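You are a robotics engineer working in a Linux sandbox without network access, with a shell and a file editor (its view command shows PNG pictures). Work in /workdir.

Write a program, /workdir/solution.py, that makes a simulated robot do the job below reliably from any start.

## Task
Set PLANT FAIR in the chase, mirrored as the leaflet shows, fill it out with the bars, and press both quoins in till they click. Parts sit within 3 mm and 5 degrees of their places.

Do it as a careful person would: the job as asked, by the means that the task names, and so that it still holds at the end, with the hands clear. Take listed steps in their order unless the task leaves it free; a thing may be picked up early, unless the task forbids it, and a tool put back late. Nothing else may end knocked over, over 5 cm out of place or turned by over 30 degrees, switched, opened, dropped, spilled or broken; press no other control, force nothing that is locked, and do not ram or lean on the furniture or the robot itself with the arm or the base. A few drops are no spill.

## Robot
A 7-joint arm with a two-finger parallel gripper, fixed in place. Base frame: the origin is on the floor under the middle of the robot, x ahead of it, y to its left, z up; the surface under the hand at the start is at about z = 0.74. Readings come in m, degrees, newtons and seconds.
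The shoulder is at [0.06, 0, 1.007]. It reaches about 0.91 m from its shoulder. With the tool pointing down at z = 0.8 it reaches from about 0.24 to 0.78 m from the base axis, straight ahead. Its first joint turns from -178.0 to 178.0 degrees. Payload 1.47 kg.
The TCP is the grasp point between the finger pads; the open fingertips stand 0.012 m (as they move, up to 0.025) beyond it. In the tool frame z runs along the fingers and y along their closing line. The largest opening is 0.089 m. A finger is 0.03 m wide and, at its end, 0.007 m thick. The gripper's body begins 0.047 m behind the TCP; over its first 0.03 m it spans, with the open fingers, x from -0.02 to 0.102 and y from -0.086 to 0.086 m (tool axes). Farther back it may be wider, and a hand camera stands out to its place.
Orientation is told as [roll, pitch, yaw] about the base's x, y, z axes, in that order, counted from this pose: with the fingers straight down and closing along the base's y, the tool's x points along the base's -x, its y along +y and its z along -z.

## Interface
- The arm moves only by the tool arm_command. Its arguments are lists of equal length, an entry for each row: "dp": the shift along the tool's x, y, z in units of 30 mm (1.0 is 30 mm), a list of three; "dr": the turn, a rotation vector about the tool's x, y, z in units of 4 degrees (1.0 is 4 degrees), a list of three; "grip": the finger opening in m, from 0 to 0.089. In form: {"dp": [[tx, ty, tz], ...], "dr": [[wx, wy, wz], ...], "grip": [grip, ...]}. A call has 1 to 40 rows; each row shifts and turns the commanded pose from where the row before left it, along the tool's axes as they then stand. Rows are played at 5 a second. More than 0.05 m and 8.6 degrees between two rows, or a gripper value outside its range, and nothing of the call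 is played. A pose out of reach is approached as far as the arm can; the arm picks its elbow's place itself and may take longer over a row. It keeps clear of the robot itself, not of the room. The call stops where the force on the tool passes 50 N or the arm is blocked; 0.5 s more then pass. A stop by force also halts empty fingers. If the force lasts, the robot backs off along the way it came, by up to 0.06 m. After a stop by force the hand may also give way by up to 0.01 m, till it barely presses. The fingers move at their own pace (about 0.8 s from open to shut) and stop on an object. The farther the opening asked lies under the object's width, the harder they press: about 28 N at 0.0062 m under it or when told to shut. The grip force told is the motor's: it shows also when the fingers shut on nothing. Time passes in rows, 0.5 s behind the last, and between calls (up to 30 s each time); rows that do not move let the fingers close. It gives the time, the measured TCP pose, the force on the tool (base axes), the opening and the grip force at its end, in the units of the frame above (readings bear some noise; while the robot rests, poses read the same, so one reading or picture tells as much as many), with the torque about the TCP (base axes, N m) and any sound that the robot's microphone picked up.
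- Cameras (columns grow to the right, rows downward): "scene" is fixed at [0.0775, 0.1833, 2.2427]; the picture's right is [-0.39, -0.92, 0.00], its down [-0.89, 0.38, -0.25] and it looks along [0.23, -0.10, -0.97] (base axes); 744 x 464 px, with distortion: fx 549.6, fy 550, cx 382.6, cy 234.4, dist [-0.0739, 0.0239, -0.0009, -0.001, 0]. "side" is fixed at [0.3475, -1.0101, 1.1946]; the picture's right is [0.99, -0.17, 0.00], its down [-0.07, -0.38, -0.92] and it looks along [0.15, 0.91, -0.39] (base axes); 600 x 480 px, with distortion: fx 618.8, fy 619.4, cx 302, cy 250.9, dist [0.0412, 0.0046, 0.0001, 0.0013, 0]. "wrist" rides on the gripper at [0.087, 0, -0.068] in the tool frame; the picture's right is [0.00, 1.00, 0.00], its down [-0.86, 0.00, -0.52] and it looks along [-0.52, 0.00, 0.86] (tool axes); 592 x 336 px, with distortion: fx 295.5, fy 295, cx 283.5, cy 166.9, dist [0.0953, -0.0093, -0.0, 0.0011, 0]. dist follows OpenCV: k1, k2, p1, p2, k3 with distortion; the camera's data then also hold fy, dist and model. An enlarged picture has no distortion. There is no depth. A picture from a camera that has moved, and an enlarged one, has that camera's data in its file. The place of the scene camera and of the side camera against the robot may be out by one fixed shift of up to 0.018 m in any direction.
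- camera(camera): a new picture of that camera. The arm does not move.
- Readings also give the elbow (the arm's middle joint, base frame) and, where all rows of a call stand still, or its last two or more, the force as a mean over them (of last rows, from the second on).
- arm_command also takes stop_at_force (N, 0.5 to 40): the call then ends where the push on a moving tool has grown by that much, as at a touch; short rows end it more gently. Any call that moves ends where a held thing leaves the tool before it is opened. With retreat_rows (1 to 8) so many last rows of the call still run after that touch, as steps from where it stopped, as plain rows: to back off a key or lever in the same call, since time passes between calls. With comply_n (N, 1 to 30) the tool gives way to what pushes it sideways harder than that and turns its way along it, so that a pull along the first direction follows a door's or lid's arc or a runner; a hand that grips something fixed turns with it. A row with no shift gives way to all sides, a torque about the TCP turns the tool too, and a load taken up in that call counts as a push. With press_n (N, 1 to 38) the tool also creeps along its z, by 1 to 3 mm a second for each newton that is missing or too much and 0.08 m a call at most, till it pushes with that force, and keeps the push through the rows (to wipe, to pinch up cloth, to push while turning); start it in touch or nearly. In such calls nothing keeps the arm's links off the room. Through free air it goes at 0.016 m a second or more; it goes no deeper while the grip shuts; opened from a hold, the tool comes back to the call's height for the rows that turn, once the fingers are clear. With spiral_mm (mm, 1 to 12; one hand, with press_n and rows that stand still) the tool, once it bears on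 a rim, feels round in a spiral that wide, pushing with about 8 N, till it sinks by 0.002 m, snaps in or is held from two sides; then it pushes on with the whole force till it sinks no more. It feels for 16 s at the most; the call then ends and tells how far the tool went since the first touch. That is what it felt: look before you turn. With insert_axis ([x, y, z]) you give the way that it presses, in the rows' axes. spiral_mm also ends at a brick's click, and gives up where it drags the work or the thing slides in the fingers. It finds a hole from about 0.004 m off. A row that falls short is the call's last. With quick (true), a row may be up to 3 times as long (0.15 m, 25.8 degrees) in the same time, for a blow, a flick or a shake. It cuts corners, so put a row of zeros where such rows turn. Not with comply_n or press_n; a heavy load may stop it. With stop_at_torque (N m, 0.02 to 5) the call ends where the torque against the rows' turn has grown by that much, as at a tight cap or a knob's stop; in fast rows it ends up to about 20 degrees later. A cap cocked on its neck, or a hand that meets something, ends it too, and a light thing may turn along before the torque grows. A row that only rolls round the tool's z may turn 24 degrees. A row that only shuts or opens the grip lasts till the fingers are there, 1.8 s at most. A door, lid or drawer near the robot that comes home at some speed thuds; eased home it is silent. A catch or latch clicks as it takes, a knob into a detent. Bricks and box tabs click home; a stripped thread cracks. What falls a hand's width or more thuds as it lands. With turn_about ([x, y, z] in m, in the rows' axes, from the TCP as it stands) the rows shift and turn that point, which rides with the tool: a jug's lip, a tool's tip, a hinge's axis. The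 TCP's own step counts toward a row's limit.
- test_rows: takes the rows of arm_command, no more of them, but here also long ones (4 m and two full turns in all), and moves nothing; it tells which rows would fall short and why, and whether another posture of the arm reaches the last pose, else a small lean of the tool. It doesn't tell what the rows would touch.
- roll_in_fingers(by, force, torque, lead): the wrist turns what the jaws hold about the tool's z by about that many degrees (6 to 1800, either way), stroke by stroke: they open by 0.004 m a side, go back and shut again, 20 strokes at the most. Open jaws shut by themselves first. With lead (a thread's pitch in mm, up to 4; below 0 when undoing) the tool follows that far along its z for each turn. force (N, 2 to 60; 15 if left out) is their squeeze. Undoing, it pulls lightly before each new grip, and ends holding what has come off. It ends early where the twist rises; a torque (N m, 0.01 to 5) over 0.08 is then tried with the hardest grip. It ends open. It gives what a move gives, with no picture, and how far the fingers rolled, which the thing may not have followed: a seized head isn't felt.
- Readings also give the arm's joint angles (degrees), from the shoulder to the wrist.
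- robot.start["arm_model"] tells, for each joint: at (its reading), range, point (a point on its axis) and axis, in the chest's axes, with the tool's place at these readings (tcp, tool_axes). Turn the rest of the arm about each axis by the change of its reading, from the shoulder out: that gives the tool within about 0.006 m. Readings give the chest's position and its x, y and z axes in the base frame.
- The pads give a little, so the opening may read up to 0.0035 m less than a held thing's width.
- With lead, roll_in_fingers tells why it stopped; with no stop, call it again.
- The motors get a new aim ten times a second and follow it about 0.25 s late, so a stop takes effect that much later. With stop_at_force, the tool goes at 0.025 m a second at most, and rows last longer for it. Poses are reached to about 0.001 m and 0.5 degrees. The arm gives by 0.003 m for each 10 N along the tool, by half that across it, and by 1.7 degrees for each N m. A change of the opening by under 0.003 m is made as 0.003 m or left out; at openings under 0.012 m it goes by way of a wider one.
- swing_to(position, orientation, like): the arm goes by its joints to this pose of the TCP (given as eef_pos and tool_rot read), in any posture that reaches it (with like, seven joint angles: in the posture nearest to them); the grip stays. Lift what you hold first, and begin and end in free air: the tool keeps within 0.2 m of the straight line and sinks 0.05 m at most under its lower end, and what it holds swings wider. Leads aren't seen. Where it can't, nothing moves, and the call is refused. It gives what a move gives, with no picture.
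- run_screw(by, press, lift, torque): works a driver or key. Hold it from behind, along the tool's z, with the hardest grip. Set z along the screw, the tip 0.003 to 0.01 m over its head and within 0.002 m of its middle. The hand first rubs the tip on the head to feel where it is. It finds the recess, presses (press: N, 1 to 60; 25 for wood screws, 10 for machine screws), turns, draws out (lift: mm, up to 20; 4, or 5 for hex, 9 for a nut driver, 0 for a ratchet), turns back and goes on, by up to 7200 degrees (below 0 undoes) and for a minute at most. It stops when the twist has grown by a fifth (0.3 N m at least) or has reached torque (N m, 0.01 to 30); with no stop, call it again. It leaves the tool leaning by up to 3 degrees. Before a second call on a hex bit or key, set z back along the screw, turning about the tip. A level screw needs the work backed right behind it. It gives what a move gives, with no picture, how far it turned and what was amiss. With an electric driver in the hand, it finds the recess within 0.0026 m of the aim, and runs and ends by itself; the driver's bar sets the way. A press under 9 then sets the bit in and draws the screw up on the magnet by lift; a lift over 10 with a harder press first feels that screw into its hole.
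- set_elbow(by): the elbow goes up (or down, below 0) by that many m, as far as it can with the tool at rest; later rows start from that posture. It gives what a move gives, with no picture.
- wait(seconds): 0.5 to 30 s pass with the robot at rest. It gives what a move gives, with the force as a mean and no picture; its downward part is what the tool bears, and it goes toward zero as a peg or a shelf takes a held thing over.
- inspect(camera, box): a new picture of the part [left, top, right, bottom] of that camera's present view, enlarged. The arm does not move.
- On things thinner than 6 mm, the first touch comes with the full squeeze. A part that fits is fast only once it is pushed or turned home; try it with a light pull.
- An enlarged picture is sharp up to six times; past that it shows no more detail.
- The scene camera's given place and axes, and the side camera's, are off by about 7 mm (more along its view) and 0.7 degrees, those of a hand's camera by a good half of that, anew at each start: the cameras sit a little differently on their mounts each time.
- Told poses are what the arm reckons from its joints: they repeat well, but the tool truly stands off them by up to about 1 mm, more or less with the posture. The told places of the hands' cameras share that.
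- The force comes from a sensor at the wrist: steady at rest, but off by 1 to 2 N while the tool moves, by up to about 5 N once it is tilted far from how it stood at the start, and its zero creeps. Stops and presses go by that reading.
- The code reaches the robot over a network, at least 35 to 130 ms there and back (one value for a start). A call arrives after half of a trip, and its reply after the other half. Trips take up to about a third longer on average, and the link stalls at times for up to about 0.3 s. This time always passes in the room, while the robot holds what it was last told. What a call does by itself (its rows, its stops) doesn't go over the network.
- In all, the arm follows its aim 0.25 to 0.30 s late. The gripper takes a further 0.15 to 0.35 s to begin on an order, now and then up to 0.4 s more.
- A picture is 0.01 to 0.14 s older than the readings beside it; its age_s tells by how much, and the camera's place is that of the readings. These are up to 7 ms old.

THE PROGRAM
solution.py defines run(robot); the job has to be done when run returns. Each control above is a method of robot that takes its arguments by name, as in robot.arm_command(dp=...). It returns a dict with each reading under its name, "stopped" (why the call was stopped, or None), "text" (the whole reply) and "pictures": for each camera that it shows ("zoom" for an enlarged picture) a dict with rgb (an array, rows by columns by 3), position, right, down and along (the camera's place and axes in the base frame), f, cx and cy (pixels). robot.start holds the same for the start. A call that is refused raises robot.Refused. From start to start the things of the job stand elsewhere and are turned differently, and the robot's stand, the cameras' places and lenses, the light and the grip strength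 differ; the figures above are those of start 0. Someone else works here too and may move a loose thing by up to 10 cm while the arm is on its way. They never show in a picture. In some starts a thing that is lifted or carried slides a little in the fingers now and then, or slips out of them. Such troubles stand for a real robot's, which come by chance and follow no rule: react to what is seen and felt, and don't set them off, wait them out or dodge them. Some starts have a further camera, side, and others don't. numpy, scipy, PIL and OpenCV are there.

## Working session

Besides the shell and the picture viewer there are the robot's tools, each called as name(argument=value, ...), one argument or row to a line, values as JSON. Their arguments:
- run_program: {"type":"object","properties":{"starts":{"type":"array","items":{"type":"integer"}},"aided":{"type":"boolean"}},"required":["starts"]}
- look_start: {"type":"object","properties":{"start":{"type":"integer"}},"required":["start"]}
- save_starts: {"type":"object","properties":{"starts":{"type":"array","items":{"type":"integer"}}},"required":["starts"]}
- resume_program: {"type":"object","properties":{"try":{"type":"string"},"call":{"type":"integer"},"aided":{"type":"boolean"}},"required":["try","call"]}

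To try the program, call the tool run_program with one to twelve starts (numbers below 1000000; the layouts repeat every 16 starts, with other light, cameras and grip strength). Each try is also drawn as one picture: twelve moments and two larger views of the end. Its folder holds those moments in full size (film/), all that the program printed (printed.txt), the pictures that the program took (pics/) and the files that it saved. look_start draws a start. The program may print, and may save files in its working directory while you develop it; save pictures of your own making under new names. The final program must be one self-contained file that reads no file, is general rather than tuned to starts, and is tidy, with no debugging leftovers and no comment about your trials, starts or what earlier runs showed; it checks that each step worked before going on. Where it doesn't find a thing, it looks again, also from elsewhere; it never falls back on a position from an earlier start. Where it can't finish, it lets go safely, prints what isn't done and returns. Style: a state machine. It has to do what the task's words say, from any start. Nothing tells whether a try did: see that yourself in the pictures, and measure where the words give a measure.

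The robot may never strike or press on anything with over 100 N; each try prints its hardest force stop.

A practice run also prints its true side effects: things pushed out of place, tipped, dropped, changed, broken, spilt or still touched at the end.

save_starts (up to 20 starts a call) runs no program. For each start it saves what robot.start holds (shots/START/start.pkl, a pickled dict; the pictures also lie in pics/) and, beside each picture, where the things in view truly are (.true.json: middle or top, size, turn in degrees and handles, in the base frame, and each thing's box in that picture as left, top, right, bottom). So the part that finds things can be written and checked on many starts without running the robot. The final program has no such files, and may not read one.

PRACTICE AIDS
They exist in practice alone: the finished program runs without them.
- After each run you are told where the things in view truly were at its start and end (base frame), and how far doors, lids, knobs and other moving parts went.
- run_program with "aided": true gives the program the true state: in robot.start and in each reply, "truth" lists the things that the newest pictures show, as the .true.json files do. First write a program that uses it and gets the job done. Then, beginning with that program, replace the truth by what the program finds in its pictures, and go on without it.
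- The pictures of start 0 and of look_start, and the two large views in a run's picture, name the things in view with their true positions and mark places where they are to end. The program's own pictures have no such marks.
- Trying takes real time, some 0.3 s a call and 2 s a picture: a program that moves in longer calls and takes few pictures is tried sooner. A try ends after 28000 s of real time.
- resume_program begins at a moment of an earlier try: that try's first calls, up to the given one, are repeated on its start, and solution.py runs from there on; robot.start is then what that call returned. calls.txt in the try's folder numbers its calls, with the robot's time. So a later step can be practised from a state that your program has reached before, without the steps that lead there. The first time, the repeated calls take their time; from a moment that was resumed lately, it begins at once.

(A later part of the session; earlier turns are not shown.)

```bash
cd /workdir; ls runs/003_start1 runs/003_start1/pics; cat runs/003_start1/calls.txt; cut -c1-400 runs/003_start1/printed.txt | head -50
```

```text
runs/003_start1:
calls.txt
film
film.png
pics
printed.txt
solution.py

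runs/003_start1/pics:
000_scene.json
000_scene.png
000_side.json
000_side.png
000_wrist.json
000_wrist.png
002_scene.json
002_scene.png
003_zoom.json
003_zoom.png
004_zoom.json
004_zoom.png
006_wrist.json
006_wrist.png
007_zoom.json
007_zoom.png
008_zoom.json
008_zoom.png
009_zoom.json
009_zoom.png
010_zoom.json
010_zoom.png
012_wrist.json
012_wrist.png
015_wrist.json
015_wrist.png
1 3.1 s arm_command
2 3.1 s camera
3 3.2 s inspect
4 3.3 s inspect
5 6.3 s arm_command
6 6.3 s camera
7 6.4 s inspect
8 6.4 s inspect
9 6.5 s inspect
10 6.5 s inspect
11 7.9 s arm_command
12 8.0 s camera
13 9.3 s arm_command
14 9.4 s camera
[{'name': 'long metal bar', 'centre': [0.382, -0.039, 0.749], 'size': [0.184, 0.025, 0.017], 'yaw': 67.0, 'tilt': 0, 'foot_top_z': [0.74, 0.757]}, {'name': 'short metal bar', 'centre': [0.552, -0.53, 0.749], 'size': [0.114, 0.025, 0.017], 'yaw': 84.0, 'tilt': 0, 'foot_top_z': [0.74, 0.757]}, {'name': 'red reglet', 'centre': [0.501, -0.178, 0.749], 'size': [0.142, 0.013, 0.017], 'yaw': -12.0, 'tilt
time: 3.1
eef_pos: [0.5295, -0.31, 1.0532]
tool_rot: [0.1, 0.0, 0.2]
force: [0.1, 0.3, 0.0]
moment: [-0.05, 0.0, -0.01]
gripper_width: 0.0889
finger_force: 0.2
joint angles: [107.1, -81.3, -51.4, 74.8, -91.1, 129.4, -175.6]
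elbow: [0.1829, -0.26, 1.084]
out of reach, approached as far as the arm can: row 11 (row 11: joint 7 at its end (1 is at the shoulder); short by 0.015 m and 0.0 degrees)
joints allow a turn about the tool's z of: [350.0, 0.0]
chest position: [0.0001, -0.0003, 1.0068]
chest axes: [[1.0, 0.0, 0.0], [0.0, 1.0, 0.0], [0.0, 0.0, 1.0]]
['stopped', 'text', 'time', 'eef_pos', 'tool_rot', 'force', 'moment', 'gripper_width', 'finger_force', 'joint angles', 'elbow', 'out of reach, approached as far as the arm can', "joints allow a turn about the tool's z of", 'chest position', 'chest axes', 'truth', 'pictures'] []
taken
time: 6.3
eef_pos: [0.5998, 0.1409, 1.0535]
tool_rot: [0.1, -24.8, -0.2]
force: [-0.3, 0.2, -0.3]
moment: [0.01, -0.05, -0.02]
gripper_width: 0.0889
finger_force: 0.1
joint angles: [135.3, -82.5, -56.5, 107.4, -95.3, 108.2, -119.7]
elbow: [0.295, -0.1699, 1.0741]
joints allow a turn about the tool's z of: [300.0, -50.0]
chest position: [0.0001, -0.0003, 1.0068]
chest axes: [[1.0, 0.0001, 0.0], [-0.0001, 1.0, 0.0], [0.0, 0.0, 1.0]]
['stopped', 'text', 'time', 'eef_pos', 'tool_rot', 'force', 'moment', 'gripper_width', 'finger_force', 'joint angles', 'elbow', "joints allow a turn about the tool's z of", 'chest position', 'chest axes', 'truth', 'pictures'] []
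2.98 times; it has an f, cx and cy of its own {'position': array([0.4902, 0.1412, 1.0786]), 'right': array([9.0e-04, 1.0e+00, 2.6e-03]), 'down': array([ 0.5584, -0.0026,  0.8296]), 'along': array([ 8.296e-01,  8.000e-04, -5.584e-01]), 'f': 880.6, 'cx': 535.9, 'cy': 484.2, 'age_s': 0.047, 'rgb': (335, 592, 3)}
2.97 times; it has an f, cx and cy of its own {'position': array([0.4901, 0.141 , 1.0786]), 'right': array([9.e-04, 1.e+00, 3.e-03]), 'down': array([ 0.5581, -0.0029,  0.8298]), 'along': array([ 0.8298,  0.0009, -0.5581]), 'f': 877.5, 'cx': 21.1, 'cy': 482.8, 'age_s': 0.021, 'rgb': (335, 592, 3)}
2.92 times; it has an f, cx and cy of its own {'position': array([0.4903, 0.1406, 1.0787]), 'right': array([0.0015, 1.    , 0.0034]), 'down': array([ 0.5581, -0.0036,  0.8298]), 'along': array([ 8.298e-01,  7.000e-04, -5.581e-01]), 'f': 862.2, 'cx': 531.4, 'cy': 194.4, 'age_s': 0.048, 'rgb': (335, 592, 3)}
2.92 times; it has an f, cx and cy of its own {'position': array([0.4903, 0.1403, 1.0787]), 'right': array([0.0015, 1.    , 0.0037]), 'down': array([ 0.5582, -0.0039,  0.8297]), 'along': array([ 8.297e-01,  8.000e-04, -5.582e-01]), 'f': 861.6, 'cx': 25.5, 'cy': 194.3, 'age_s': 0.031, 'rgb': (335, 592, 3)}
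time: 7.9
eef_pos: [0.5792, 0.1208, 0.9033]
tool_rot: [0.2, -0.1, -0.2]
force: [-0.1, 0.5, 0.3]
moment: [-0.08, -0.02, 0.0]
gripper_width: 0.0889
finger_force: 0.1
joint angles: [136.0, -92.5, -67.3, 101.8, -87.7, 112.5, -122.1]
elbow: [0.305, -0.1691, 1.0151]
joints allow a turn about the tool's z of: [300.0, -50.0]
chest position: [0.0001, -0.0003, 1.0068]
chest axes: [[1.0, 0.0, 0.0], [0.0, 1.0, 0.0], [0.0, 0.0, 1.0]]
['stopped', 'text', 'time', 'eef_pos', 'tool_rot', 'force', 'moment', 'gripper_width', 'finger_force', 'joint angles', 'elbow', "joints allow a turn about the tool's z of", 'chest position', 'chest axes', 'truth', 'pictures'] []
time: 9.3
eef_pos: [0.4797, 0.1205, 0.9042]
tool_rot: [0.1, 30.8, -0.2]
force: [-0.1, 1.1, 0.1]
```

View /workdir/runs/003_start1/film.png

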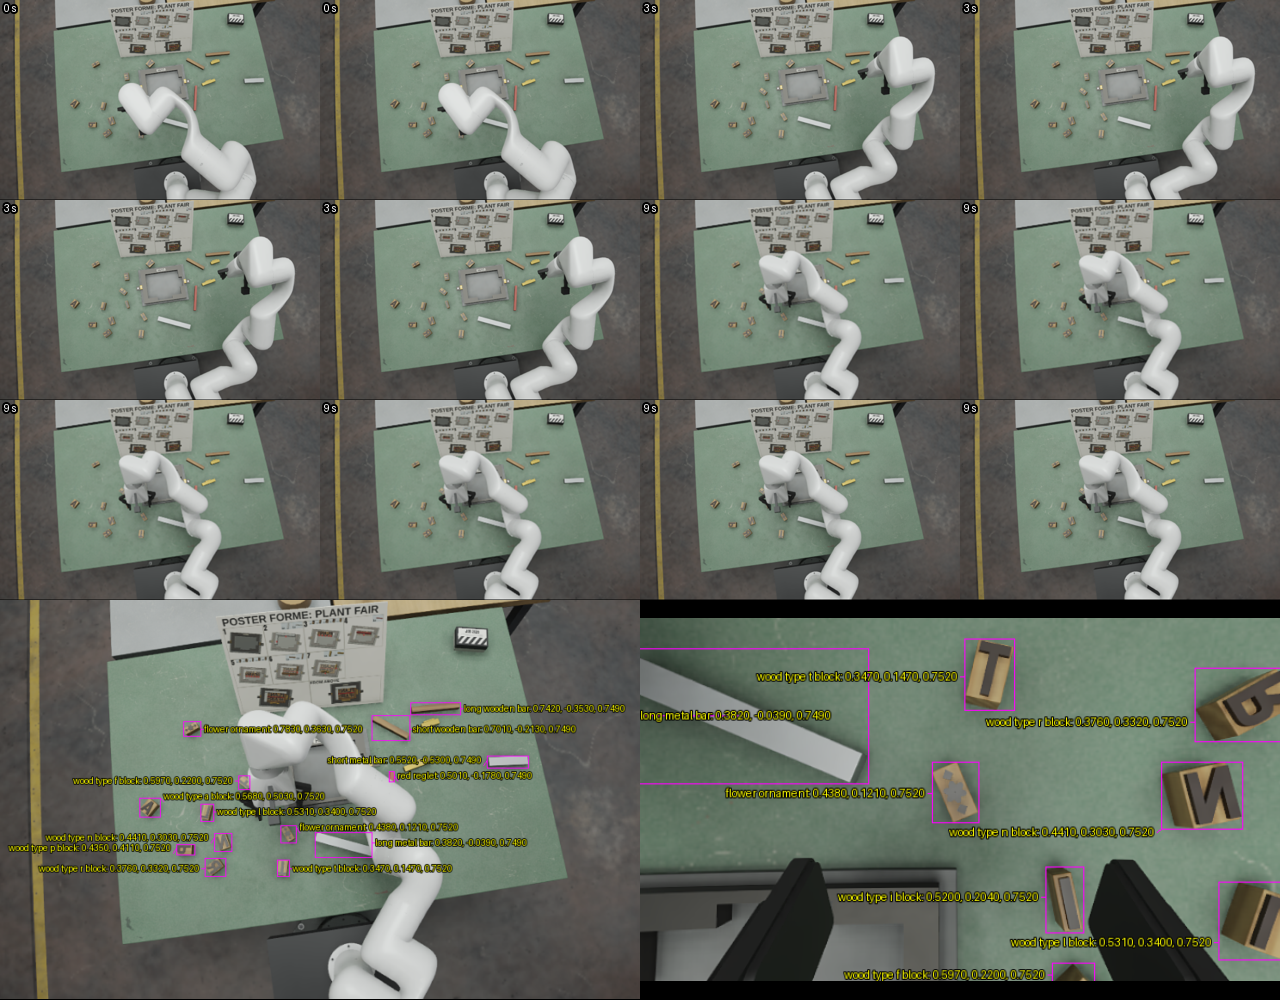

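```bash
cd /workdir; python3 -c "
import cv2, numpy as np
d='runs/003_start1/pics/'
r=lambda n: cv2.imread(d+n)
for n in ['003_zoom.png','004_zoom.png','007_zoom.png']: print(r(n).shape)
a=np.vstack([np.hstack([r('007_zoom.png'),r('008_zoom.png')]),np.hstack([r('009_zoom.png'),r('010_zoom.png')])])
cv2.imwrite('v/a.png',a[::-1,::-1])
cv2.imwrite('v/b.png',cv2.resize(r('003_zoom.png'),None,fx=2,fy=2,interpolation=cv2.INTER_CUBIC))
cv2.imwrite('v/c.png',cv2.resize(r('004_zoom.png'),None,fx=2,fy=2,interpolation=cv2.INTER_CUBIC))
"
```

```text
(462, 744, 3)
(462, 744, 3)
(335, 592, 3)
```

View /workdir/v/a.png

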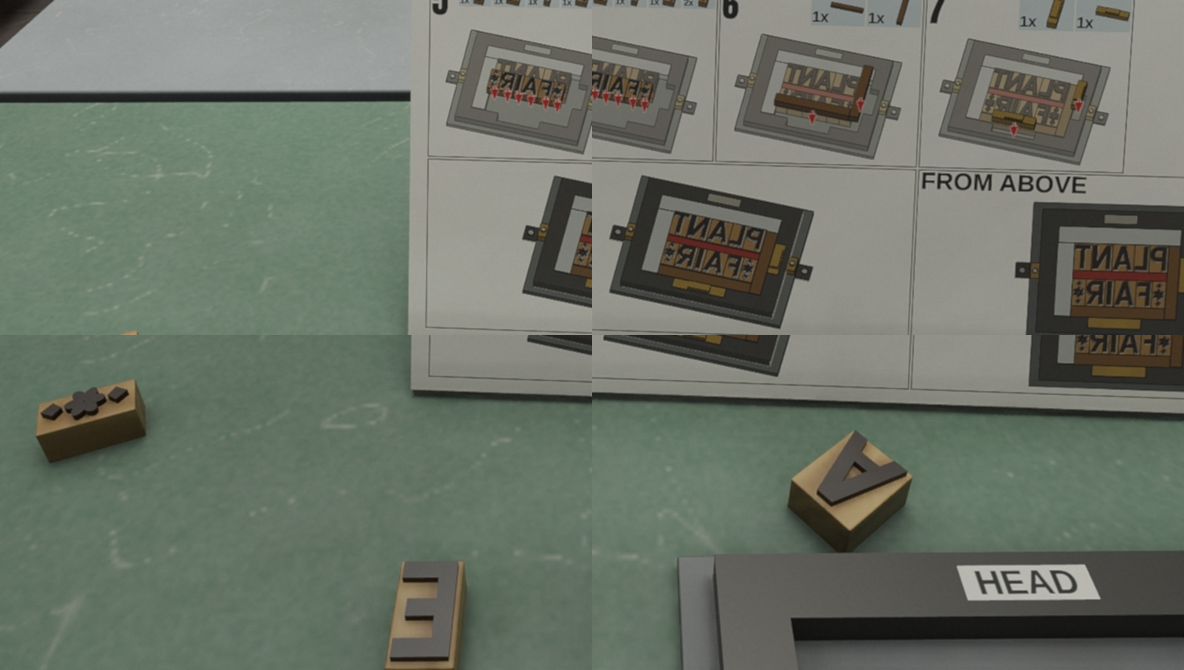

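View /workdir/v/b.png

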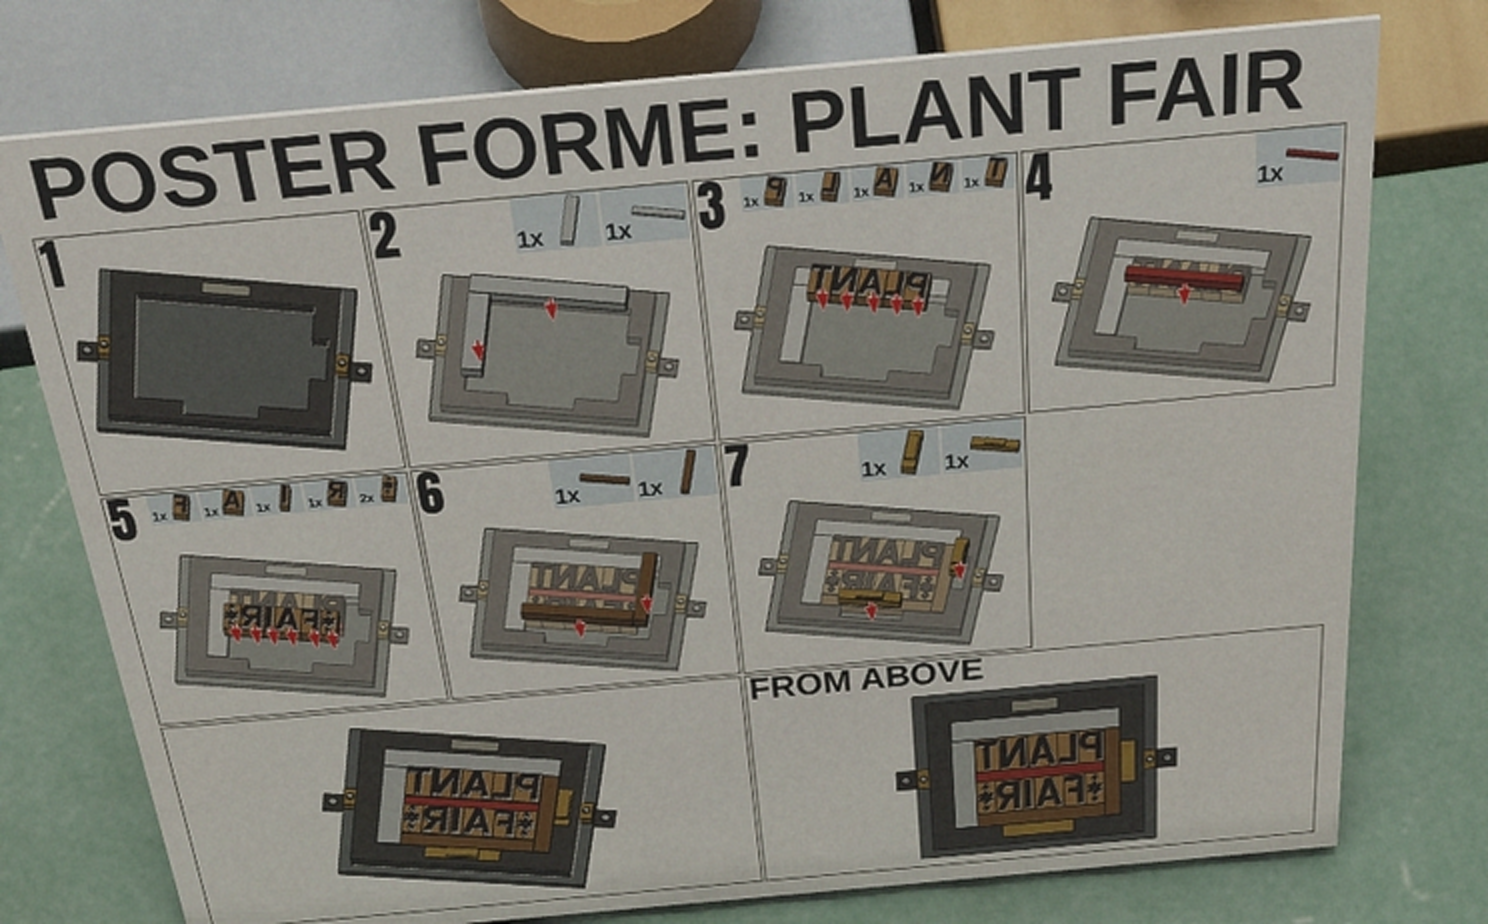

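View /workdir/v/c.png

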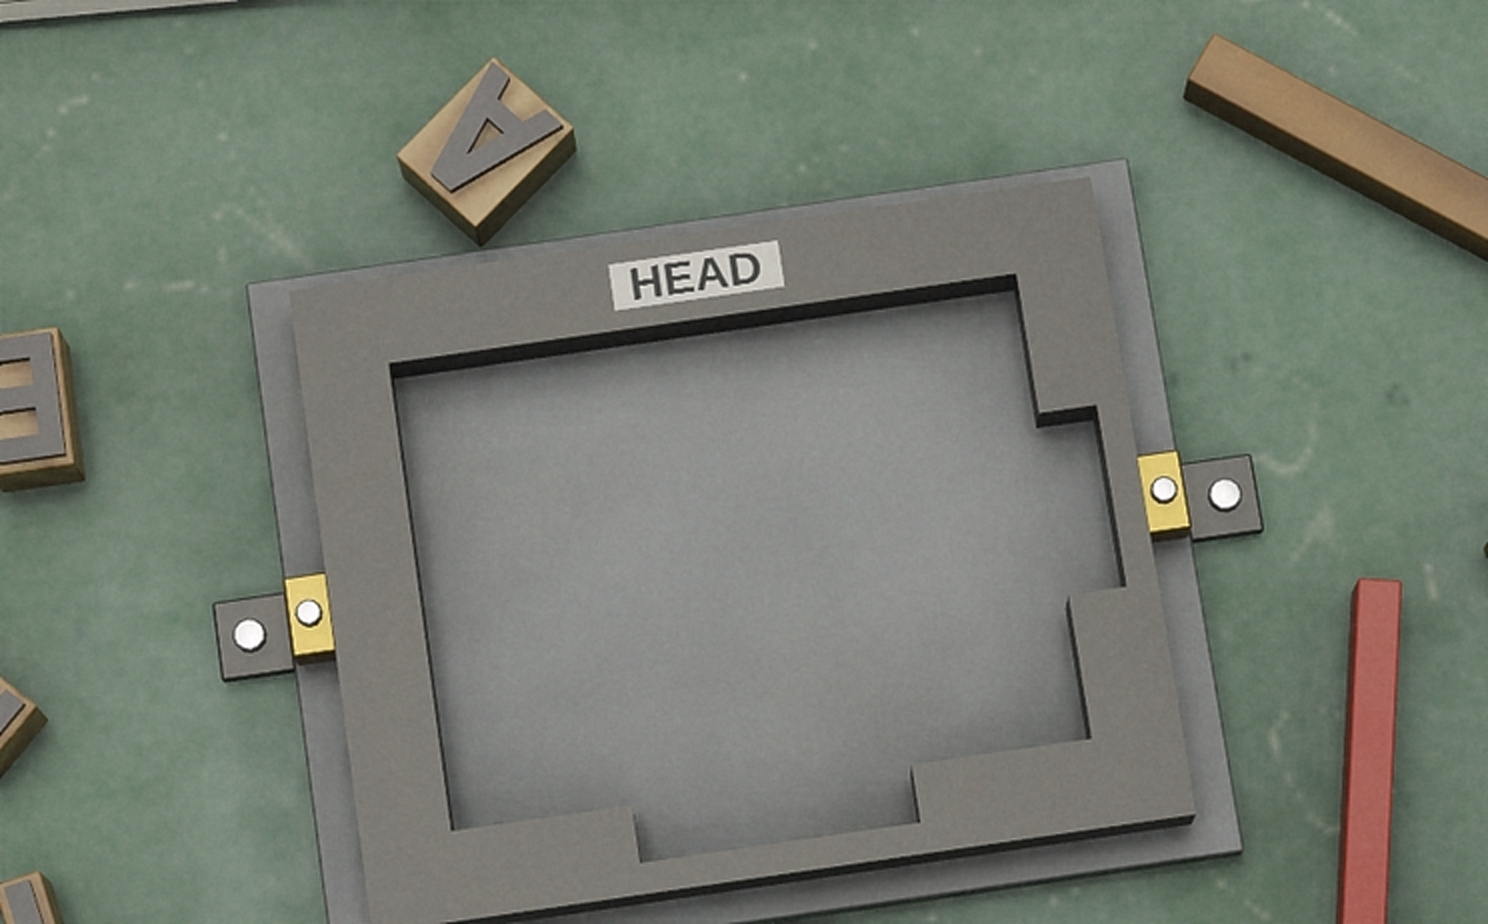

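```bash
cd /workdir; python3 -c "
import json,pickle,numpy as np
np.set_printoptions(precision=3,suppress=True,linewidth=200)
for i in range(16):
    d=pickle.load(open(f'shots/{i}/start.pkl','rb'))
    T={}
    for c in ['scene','wrist','side']:
        j=json.load(open(f'shots/{i}/pics/000_{c}.true.json'))
        for k,v in j.items():
            if isinstance(v,list):
                for e in v: T[(e['name'],tuple(e['centre']))]=e
    P=np.array([e['centre'] for e in T.values()])
    r=np.hypot(P[:,0]-0.06,P[:,1])
    print(i,len(T),d['eef_pos'],d['tool_rot'],d['joint angles'],d['chest position'],d['arm_model']['point'][0])
    print('    x',P[:,0].min(),P[:,0].max(),'y',P[:,1].min(),P[:,1].max(),'z',set(e['foot_top_z'][0] for e in T.values()),'r',np.sort(r)[[0,-5,-4,-3,-2,-1]], [list(T.values())[k]['name'] for k in np.argsort(r)[-3:]])
print(set(e['name'] for e in T.values()))
"

```

```text
0 16 [0.4072, 0.1057, 1.076] [0.1, 0.0, -0.1] [79.8, -36.7, -45.3, 119.8, -25.1, 88.0, -138.3] [0.0002, 0.0001, 1.0071] [0.06, 0.0, 0.0]
    x 0.332 0.813 y -0.501 0.501 z {0.74} r [0.31  0.71  0.751 0.795 0.84  0.845] ['flower ornament', 'wood type p block', 'wood type a block']
1 16 [0.4353, 0.0929, 1.0733] [0.0, 0.0, -0.1] [88.1, -38.2, -53.4, 115.9, -29.8, 89.3, -138.2] [0.0001, -0.0003, 1.0068] [0.06, 0.0, 0.0]
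    x 0.347 0.783 y -0.53 0.503 z {0.74} r [0.322 0.682 0.715 0.723 0.768 0.809] ['short metal bar', 'long wooden bar', 'flower ornament']
2 16 [0.4578, -0.2419, 1.0805] [0.0, 0.0, 0.0] [-31.0, -2.6, -0.2, 101.3, 0.0, 81.3, 148.7] [0.0001, 0.0, 1.0071] [0.06, 0.0, 0.0]
    x 0.342 0.771 y -0.58 0.469 z {0.74} r [0.332 0.703 0.713 0.733 0.792 0.84 ] ['wood type a block', 'long metal bar', 'short metal bar']
3 16 [0.4558, -0.079, 1.0886] [0.1, 0.1, -0.1] [-98.1, -43.6, 58.4, 109.2, 36.2, 96.0, 135.9] [0.0, -0.0001, 1.0069] [0.06, 0.0, 0.0]
    x 0.39 0.782 y -0.402 0.543 z {0.74} r [0.402 0.719 0.745 0.764 0.764 0.833] ['flower ornament', 'wood type p block', 'wood type t block']
4 16 [0.4679, -0.0242, 0.9865] [0.0, 0.0, 0.1] [77.8, -40.2, -65.6, 124.3, -37.0, 77.8, -152.6] [-0.0001, 0.0002, 1.0072] [0.06, 0.0, 0.0]
    x 0.389 0.79 y -0.467 0.502 z {0.74} r [0.367 0.708 0.722 0.765 0.783 0.81 ] ['flower ornament', 'wood type f block', 'wood type p block']
5 16 [0.4043, -0.3005, 1.0433] [0.0, 0.0, 0.0] [-36.9, -4.4, -4.1, 109.3, -0.3, 75.1, 139.1] [-0.0002, 0.0001, 1.0071] [0.06, 0.0, 0.0]
    x 0.401 0.857 y -0.382 0.448 z {0.74} r [0.347 0.689 0.717 0.806 0.851 0.853] ['wood type l block', 'flower ornament', 'wood type n block']
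6 16 [0.4301, 0.146, 1.0305] [0.0, 0.0, -0.1] [94.1, -34.9, -57.1, 121.0, -29.1, 81.0, -132.6] [0.0001, 0.0, 1.007] [0.06, 0.0, 0.0]
    x 0.39 0.78 y -0.533 0.434 z {0.74} r [0.356 0.706 0.726 0.734 0.773 0.822] ['flower ornament', 'wood type t block', 'long metal bar']
7 16 [0.4715, 0.0073, 0.9871] [0.0, 0.0, 0.0] [83.0, -39.8, -66.3, 123.7, -36.8, 77.8, -148.3] [-0.0, 0.0001, 1.0071] [0.06, 0.0, 0.0]
    x 0.414 0.778 y -0.531 0.516 z {0.74} r [0.391 0.722 0.732 0.745 0.775 0.82 ] ['wood type t block', 'red reglet', 'wood type a block']
8 16 [0.4241, 0.1134, 1.0351] [-0.1, 0.0, -0.1] [89.9, -39.9, -54.5, 122.8, -31.7, 84.2, -133.6] [0.0002, -0.0002, 1.007] [0.06, 0.0, 0.0]
    x 0.398 0.816 y -0.552 0.462 z {0.74} r [0.351 0.68  0.715 0.733 0.781 0.8  ] ['wood type l block', 'wood type n block', 'long metal bar']
9 16 [0.4105, 0.133, 1.0465] [-0.1, 0.1, 0.0] [71.6, -28.3, -40.7, 123.3, -18.3, 79.5, -142.0] [-0.0001, 0.0001, 1.0071] [0.06, 0.0, 0.0]
    x 0.431 0.842 y -0.424 0.499 z {0.74} r [0.378 0.718 0.763 0.789 0.822 0.847] ['wood type r block', 'wood type n block', 'wood type f block']
10 16 [0.3936, 0.1758, 1.0737] [0.0, -0.1, 0.0] [74.8, -26.1, -37.0, 118.7, -15.5, 82.9, -137.4] [-0.0, 0.0, 1.0069] [0.06, 0.0, 0.0]
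    x 0.392 0.843 y -0.474 0.455 z {0.74} r [0.38  0.666 0.72  0.748 0.819 0.846] ['wood type i block', 'short metal bar', 'wood type a block']
11 16 [0.4527, -0.0984, 1.0129] [0.0, 0.0, 0.0] [-99.7, -47.3, 63.2, 120.8, 41.1, 86.4, 130.5] [0.0, 0.0, 1.007] [0.06, 0.0, 0.0]
    x 0.424 0.774 y -0.525 0.449 z {0.74} r [0.393 0.699 0.728 0.731 0.812 0.85 ] ['long metal bar', 'wood type f block', 'short metal bar']
12 16 [0.3861, -0.2403, 1.0626] [0.0, 0.0, 0.1] [-38.9, -14.4, 2.3, 116.3, 0.6, 78.2, 143.1] [-0.0001, 0.0001, 1.007] [0.06, 0.0, 0.0]
    x 0.358 0.838 y -0.304 0.544 z {0.74} r [0.362 0.713 0.748 0.801 0.855 0.869] ['wood type n block', 'flower ornament', 'wood type a block']
13 16 [0.4356, 0.2122, 1.024] [0.0, 0.0, -0.1] [46.7, -9.4, -15.9, 117.3, -2.7, 71.8, -148.1] [-0.0, 0.0, 1.0071] [0.06, 0.0, 0.0]
    x 0.345 0.798 y -0.488 0.47 z {0.74} r [0.316 0.705 0.712 0.787 0.806 0.836] ['wood type a block', 'wood type f block', 'short metal bar']
14 16 [0.5302, 0.0196, 1.0071] [0.0, -0.1, 0.0] [103.2, -44.4, -77.1, 108.5, -43.2, 85.5, -144.9] [0.0, -0.0001, 1.0071] [0.06, 0.0, 0.0]
    x 0.318 0.852 y -0.264 0.617 z {0.74} r [0.419 0.724 0.762 0.767 0.813 0.854] ['wood type n block', 'short wooden bar', 'flower ornament']
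15 16 [0.3628, -0.3718, 1.0501] [0.0, 0.0, 0.0] [-49.0, 0.0, -1.8, 103.3, 0.0, 76.7, 129.1] [0.0002, 0.0001, 1.0069] [0.06, 0.0, 0.0]
    x 0.348 0.83 y -0.344 0.535 z {0.74} r [0.35  0.697 0.699 0.748 0.843 0.845] ['wood type a block', 'red reglet', 'wood type t block']
{'wood type a block', 'wood type f block', 'flower ornament', 'wood type t block', 'long metal bar', 'red reglet', 'wood type r block', 'wood type n block', 'wood type p block', 'wood type i block', 'long wooden bar', 'wood type l block', 'short wooden bar', 'short metal bar'}
```

```bash
cd /workdir; python3 -c "
import cv2, numpy as np
ims=[cv2.resize(cv2.imread(f'shots/{i}/pics/000_scene.png'),None,fx=0.66,fy=0.66,interpolation=cv2.INTER_AREA) for i in range(7,16)]
cv2.imwrite('v/a.png',np.vstack([np.hstack(ims[k:k+3]) for k in (0,3,6)]))
ims=[cv2.resize(cv2.imread(f'shots/{i}/pics/000_wrist.png'),None,fx=0.62,fy=0.62,interpolation=cv2.INTER_AREA) for i in range(16)]
cv2.imwrite('v/b.png',np.vstack([np.hstack(ims[k:k+4]) for k in (0,4,8,12)]))
"; for i in 0 1 2 3 9; do cat shots/$i/pics/000_wrist.json; echo; done
```

```text
{"position": [0.3185, 0.1048, 1.1448], "right": [0.001, 1.0, 0.0022], "down": [0.8551, -0.0021, 0.5186], "along": [0.5186, 0.0014, -0.8551], "f": 295.5, "cx": 283.5, "cy": 166.9, "fy": 295.0, "dist": [0.0953, -0.0093, -0.0, 0.0011, 0], "model": "radial", "age_s": 0.041}
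{"position": [0.3466, 0.0921, 1.1419], "right": [0.0009, 1.0, 0.0006], "down": [0.856, -0.001, 0.517], "along": [0.517, 0.0, -0.856], "f": 295.5, "cx": 283.5, "cy": 166.9, "fy": 295.0, "dist": [0.0953, -0.0093, -0.0, 0.0011, 0], "model": "radial", "age_s": 0.037}
{"position": [0.369, -0.2426, 1.149], "right": [-0.0013, 1.0, -0.0007], "down": [0.8562, 0.0014, 0.5166], "along": [0.5166, 0.0, -0.8562], "f": 295.5, "cx": 283.5, "cy": 166.9, "fy": 295.0, "dist": [0.0953, -0.0093, -0.0, 0.0011, 0], "model": "radial", "age_s": 0.033}
{"position": [0.3674, -0.0795, 1.1574], "right": [0.0013, 1.0, 0.0048], "down": [0.8565, -0.0036, 0.5162], "along": [0.5163, 0.0034, -0.8565], "f": 295.5, "cx": 283.5, "cy": 166.9, "fy": 295.0, "dist": [0.0953, -0.0093, -0.0, 0.0011, 0], "model": "radial", "age_s": 0.117}
{"position": [0.3219, 0.1323, 1.1152], "right": [0.0007, 1.0, -0.0027], "down": [0.8566, 0.0008, 0.516], "along": [0.516, -0.0027, -0.8566], "f": 295.5, "cx": 283.5, "cy": 166.9, "fy": 295.0, "dist": [0.0953, -0.0093, -0.0, 0.0011, 0], "model": "radial", "age_s": 0.044}
```

View /workdir/v/a.png

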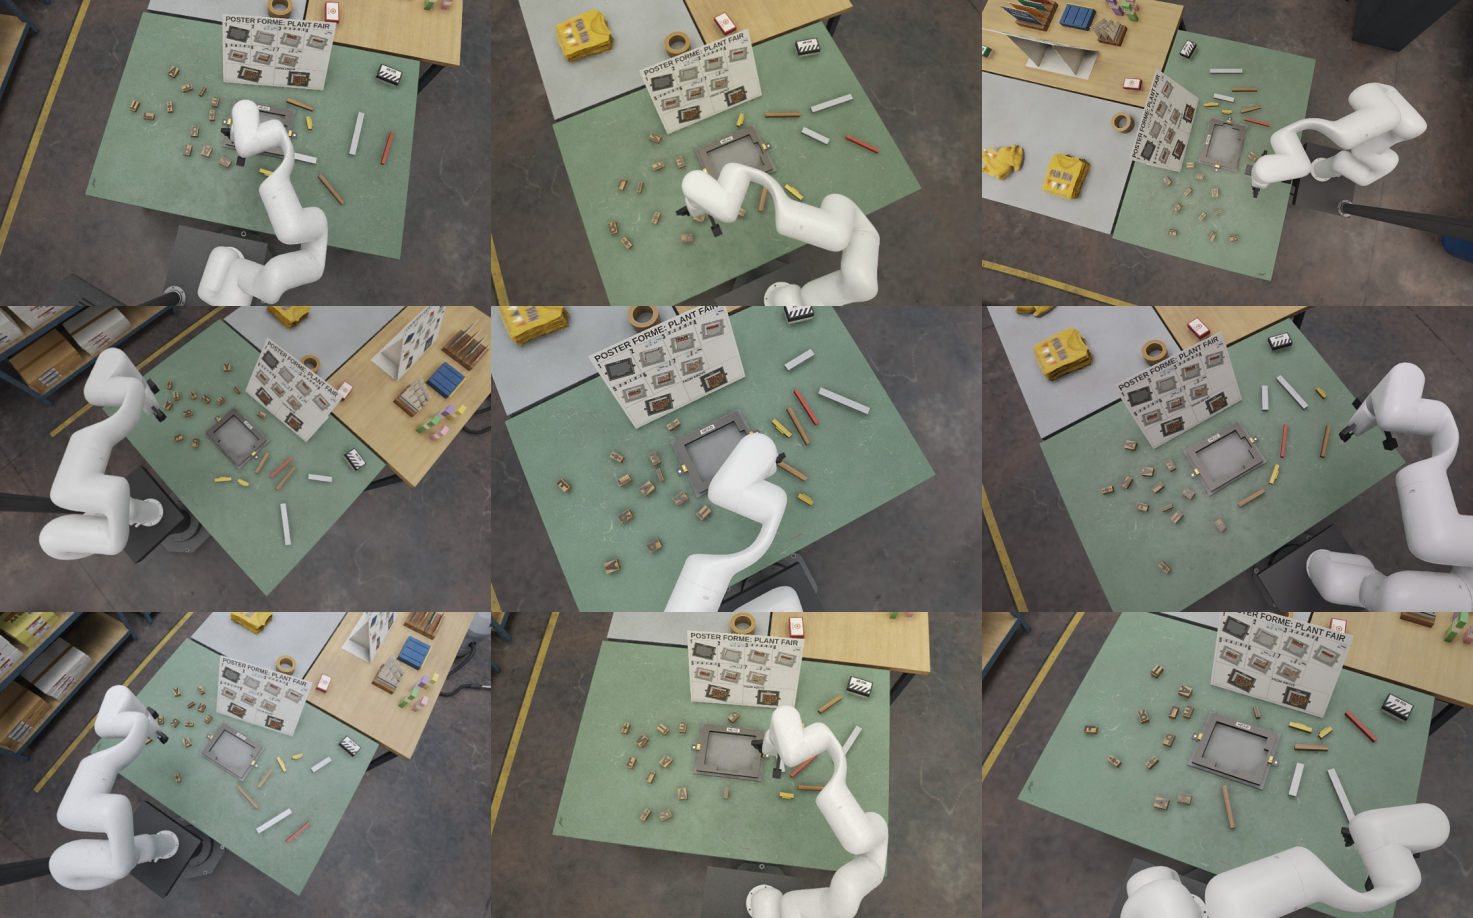

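View /workdir/v/b.png

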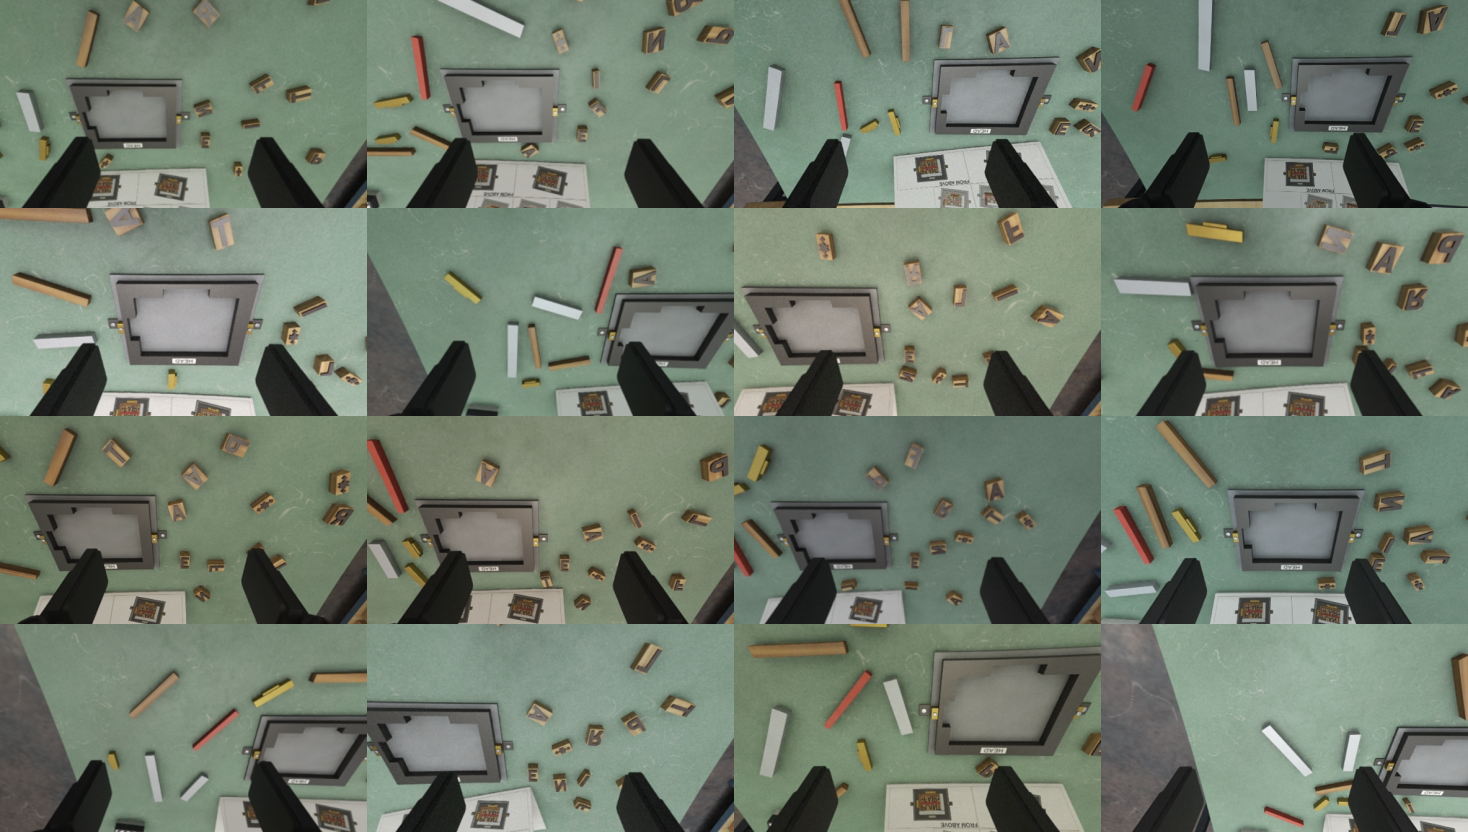

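```bash
mkdir -p /workdir/dev; cd /workdir; cat > dev/kin.py <<'EOF'
import numpy as np, cv2
from scipy.spatial.transform import Rotation as Rot
DOWN=np.diag([-1.,1,-1])
def rot(rpy): return Rot.from_euler('xyz',rpy,degrees=True).as_matrix()@DOWN
def turn(v): return cv2.Rodrigues(np.asarray(v,float))[0]
def turn_of(R): return Rot.from_matrix(R).as_rotvec()
def pose(yaw,tilt=0.,toward=0.):
    """fingers lean by tilt toward the bearing 'toward'"""
    t=np.radians(toward)
    return turn(np.radians(tilt)*np.array([np.sin(t),-np.cos(t),0]))@rot([0,0,yaw])
class Kin:
    def __init__(s,start):
        m=start['arm_model']; C=np.array(start['chest axes']).T; c=np.array(start['chest position'])
        s.q0=np.radians(m['at']); s.lim=np.radians(m['range'])
        s.pt=np.array(m['point'])+c; s.ax=np.array(m['axis']); s.ax/=np.linalg.norm(s.ax,axis=1)[:,None]
        s.tcp=np.array(m['tcp'])+c; s.R=rot(start['tool_rot'])
    def fk(s,q):
        R=np.eye(3); t=np.zeros(3); P=[];A=[]
        for i in range(7):
            P.append(R@s.pt[i]+t); A.append(R@s.ax[i])
            Ri=turn(s.ax[i]*(q[i]-s.q0[i]))
            t=t+R@(s.pt[i]-Ri@s.pt[i]); R=R@Ri
        return R@s.tcp+t,R@s.R,np.array(P),np.array(A)
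    def ik(s,p,R,q,it=60):
        q=np.array(q,float)
        for _ in range(it):
            pp,RR,P,A=s.fk(q)
            e=np.r_[p-pp,0.3*turn_of(R@RR.T)]
            J=np.vstack([np.cross(A,pp-P).T,0.3*A.T])
            Ji=J.T@np.linalg.inv(J@J.T+1e-4*np.eye(6))
            dq=Ji@e+(np.eye(7)-Ji@J)@(np.array([0,0,-q[2],0,0,0,0])*0.5)
            dq*=min(1,0.4/np.abs(dq).max())
            q=np.clip(q+dq,s.lim[:,0],s.lim[:,1])
            if np.abs(dq).max()<1e-4: break
        return q,np.linalg.norm(e)
EOF
python3 -c "
import sys; sys.path.insert(0,'dev')
from kin import *
import pickle
np.set_printoptions(precision=3,suppress=True,linewidth=200)
d=pickle.load(open('shots/0/start.pkl','rb')); k=Kin(d)
for i in (1,2,3,5):
    e=pickle.load(open(f'shots/{i}/start.pkl','rb'))
    print(k.fk(np.radians(e['joint angles']))[0],e['eef_pos'])
for q in ([0,0,0,0,0,0,0],[0,0,0,90,0,90,0],[0,20,0,90,0,70,0]):
    p,R,P,A=k.fk(np.radians(q)); print(q,p,'\n',R,'\n',P)
for x in (0.3,0.4,0.6,0.7,0.75,0.78):
    q,e=k.ik(np.array([x,0,0.77]),pose(180),np.radians([0,0,0,90,0,90,0])); print(x,np.degrees(q),e)
for t in range(0,70,5):
    best=None
    for x in np.arange(0.7,1.0,0.002):
        q,e=k.ik(np.array([x,0,0.765]),pose(180,t,0),np.radians([0,20,0,60,0,70,0]))
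        if e<5e-4: best=(x-0.06,np.degrees(q))
    print(t,best)
"

```

```text
[0.435 0.093 1.073] [0.4353, 0.0929, 1.0733]
[ 0.458 -0.241  1.08 ] [0.4578, -0.2419, 1.0805]
[ 0.456 -0.078  1.089] [0.4558, -0.079, 1.0886]
[ 0.404 -0.3    1.043] [0.4043, -0.3005, 1.0433]
[0, 0, 0, 0, 0, 0, 0] [-0.041 -0.     1.889] 
 [[-1.     0.001 -0.001]
 [-0.001 -1.     0.001]
 [-0.001  0.001  1.   ]] 
 [[ 0.06   0.     1.007]
 [ 0.06   0.     1.007]
 [ 0.06   0.     1.3  ]
 [ 0.113  0.     1.3  ]
 [ 0.035  0.     1.643]
 [ 0.035  0.     1.643]
 [-0.041  0.     1.74 ]]
[0, 0, 0, 90, 0, 90, 0] [0.531 0.    1.131] 
 [[ 1.    -0.001  0.001]
 [-0.001 -1.     0.001]
 [ 0.001 -0.001 -1.   ]] 
 [[0.06  0.    1.007]
 [0.06  0.    1.007]
 [0.06  0.    1.3  ]
 [0.113 0.    1.3  ]
 [0.455 0.    1.378]
 [0.455 0.    1.378]
 [0.531 0.    1.281]]
[0, 20, 0, 90, 0, 70, 0] [0.634 0.    0.973] 
 [[ 1.    -0.001  0.001]
 [-0.001 -1.     0.001]
 [ 0.001 -0.001 -1.   ]] 
 [[0.06  0.    1.007]
 [0.06  0.    1.007]
 [0.16  0.    1.282]
 [0.21  0.    1.264]
 [0.558 0.    1.22 ]
 [0.558 0.    1.22 ]
 [0.634 0.    1.123]]
0.3 [ -0.02  -18.068   0.019 175.11   -0.088  23.002   0.035] 1.2974025294525573e-05
0.4 [ -0.008   0.624   0.004 155.742  -0.103  23.678   0.044] 1.4675784316529473e-07
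0.6 [  0.008  29.479  -0.003 111.954  -0.065  38.611   0.006] 9.982784874847652e-07
0.7 [ 0.009 46.433 -0.003 82.348 -0.051 51.263 -0.011] 2.6835052708817245e-06
0.75 [ 0.01  58.414 -0.002 60.701 -0.046 60.93  -0.021] 1.0501175000276657e-06
0.78 [ 0.011 71.45  -0.001 36.791 -0.043 71.802 -0.03 ] 6.472285668665611e-07
0 (np.float64(0.724), array([ 0.011, 76.362, -0.   , 28.548, -0.043, 75.135, -0.032]))
5 (np.float64(0.746), array([ 0.011, 79.539, -0.   , 23.909, -0.044, 71.595, -0.03 ]))
10 (np.float64(0.766), array([ 0.01 , 78.735, -0.   , 26.926, -0.047, 64.383, -0.024]))
15 (np.float64(0.786), array([ 0.01 , 81.888, -0.001, 22.924, -0.048, 60.203, -0.021]))
20 (np.float64(0.804), array([ 0.009, 83.021, -0.001, 22.922, -0.051, 54.07 , -0.015]))
25 (np.float64(0.8200000000000001), array([ 0.008, 83.513, -0.   , 24.35 , -0.058, 47.181, -0.007]))
30 (np.float64(0.8340000000000001), array([ 0.007, 82.893, -0.002, 28.098, -0.064, 39.054,  0.004]))
35 (np.float64(0.8460000000000001), array([ 0.007, 83.344, -0.006, 30.097, -0.071, 31.603,  0.016]))
40 (np.float64(0.8580000000000001), array([ 0.005, 88.855, -0.004, 22.92 , -0.081, 28.251,  0.024]))
45 (np.float64(0.8660000000000001), array([ 0.003, 90.594, -0.006, 22.921, -0.097, 21.516,  0.044]))
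50 (np.float64(0.8700000000000001), array([ 0.005, 88.779, -0.029, 29.708, -0.109, 11.558,  0.08 ]))
55 (np.float64(0.8740000000000001), array([-0.009, 94.315, -0.006, 22.978, -0.197,  7.751,  0.144]))
60 (np.float64(0.8740000000000001), array([-0.012, 96.32 , -0.055, 22.949, -0.255,  0.777,  0.248]))
65 (np.float64(0.8700000000000001), array([ 0.079, 95.134, -0.106, 28.988,  0.458, -9.078, -0.369]))
```

```bash
cd /workdir; cat > dev/arm0.py <<'EOF'
import pickle
class Arm:
    def __init__(s,robot):
        s.r=robot; s.k=Kin(robot.start); s.g=0.089; s.log=[]; s.take(robot.start); s.sync()
    def take(s,r,tag=''):
        s.last=r; s.pos=np.array(r['eef_pos']); s.Rm=rot(r['tool_rot']); s.q=np.radians(r['joint angles'])
        if tag: print(tag,r['time'],r['eef_pos'],r['tool_rot'],'F',r['force'],'M',r['moment'],'w',r['gripper_width'],r['finger_force'],'q',r['joint angles'],r['stopped'],[ (k,v) for k,v in r.items() if k not in ('stopped','text','time','eef_pos','tool_rot','force','moment','gripper_width','finger_force','joint angles','elbow',"joints allow a turn about the tool's z of",'chest position','chest axes','truth','pictures','arm_model')])
        return r
    def sync(s): s.p=s.pos.copy(); s.R=s.Rm.copy()
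    def swing(s,p,R):
        b=np.arctan2(p[1],p[0]-0.06)
        q,e=s.k.ik(np.array(p),R,[b,0.3,0,1.8,0,0.9,0])
        r=s.r.swing_to(position=list(map(float,p)),orientation=Rot.from_matrix(R@DOWN).as_euler('xyz',degrees=True).tolist(),like=np.degrees(q).tolist())
        s.take(r,'swing'); s.p=np.array(p,float); s.R=R
    def go(s,p=None,R=None,g=None,step=0.04,rest=2,**kw):
        g=s.g if g is None else g
        p=s.p if p is None else np.array(p,float); R=s.R if R is None else R
        rv=turn_of(s.R.T@R)
        n=int(max(1,np.ceil(np.linalg.norm(p-s.p)/step),np.ceil(np.degrees(np.linalg.norm(rv))/8)))
        dp=[];dr=[];Rc=s.R
        for i in range(n):
            dp.append((Rc.T@(p-s.p)/n/0.03).tolist()); dr.append((np.degrees(rv)/n/4).tolist())
            Rc=Rc@turn(rv/n)
        dp+=[[0,0,0]]*rest; dr+=[[0,0,0]]*rest
        r=s.take(s.r.arm_command(dp=dp,dr=dr,grip=[g]*len(dp),**kw),'go %s'%np.round(p,4))
        s.p=p;s.R=R;s.g=g
        if r['stopped'] or any('reach' in k for k in r): s.sync()
        return r
    def pic(s,tag,box=None,cam='wrist'):
        r=s.r.camera(camera=cam) if box is None else s.r.inspect(camera=cam,box=list(box))
        p=list(r['pictures'].values())[0]
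        s.log.append(dict(tag=tag,pic=p,pos=s.pos,R=s.Rm,q=s.q,w=s.last['gripper_width']))
        return p
    def save(s): pickle.dump(s.log,open('log.pkl','wb'))
CAM=np.array([0.087,0,-0.068]); ALONG=np.array([-0.517,0,0.856])
def view(target,yaw,dist,tilt=0,toward=0):
    R=pose(yaw,tilt,toward)
    return np.array(target)-R@(ALONG*dist+CAM),R
EOF
cat dev/kin.py dev/arm0.py > solution.py; cat >> solution.py <<'EOF'
def run(robot):
    a=Arm(robot)
    a.swing([0.45,0.0,1.0],pose(180))
    a.go(rest=3)
    a.pic('scene',cam='scene')
    for b in ([330,30,454,107],[330,60,454,137],[270,30,394,107],[270,60,394,137]):
        a.pic('leaf',b,cam='scene')
    c=[0.605,-0.035,0.755]
    for yaw in (180,90,270,135):
        p,R=view(c,yaw,0.26)
        a.go(p+[0,0,0.0],R,rest=3) if yaw!=270 else (a.go([0.55,0,0.95],pose(180)),a.go(p,R,rest=3))
        if yaw==135: pass
        a.pic('chase%d'%yaw)
        a.pic('chase%d'%yaw,[130,60,430,230])
        for b in ([130,40,300,170],[270,40,440,170],[130,140,300,270],[270,140,440,270]): a.pic('chase%d'%yaw,b)
        if yaw==270: a.go([0.55,0,0.95],pose(180))
    for c in ([0.59,-0.255,0.75],[0.70,-0.325,0.75]):
        for yaw in (90,150,210,270):
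            p,R=view(c,yaw,0.19)
            a.go(p,R,rest=3)
            a.pic('quoin%d'%yaw,[184,110,384,224])
        a.go([0.55,-0.2,0.95],pose(180))
    a.go([0.45,-0.3,0.85],pose(180))
    for g in (0.089,0.06,0.045,0.03,0.02,0.012,0.0):
        a.go(g=g,rest=5)
        a.pic('finger')
        a.go([0.45,-0.3,0.775])
        a.go([0.45,-0.3,0.745],step=0.001,rest=0,stop_at_force=3)
        a.go(rest=3)
        a.go([0.45,-0.3,0.80])
    a.save()
EOF
```

```text
(no output)
```

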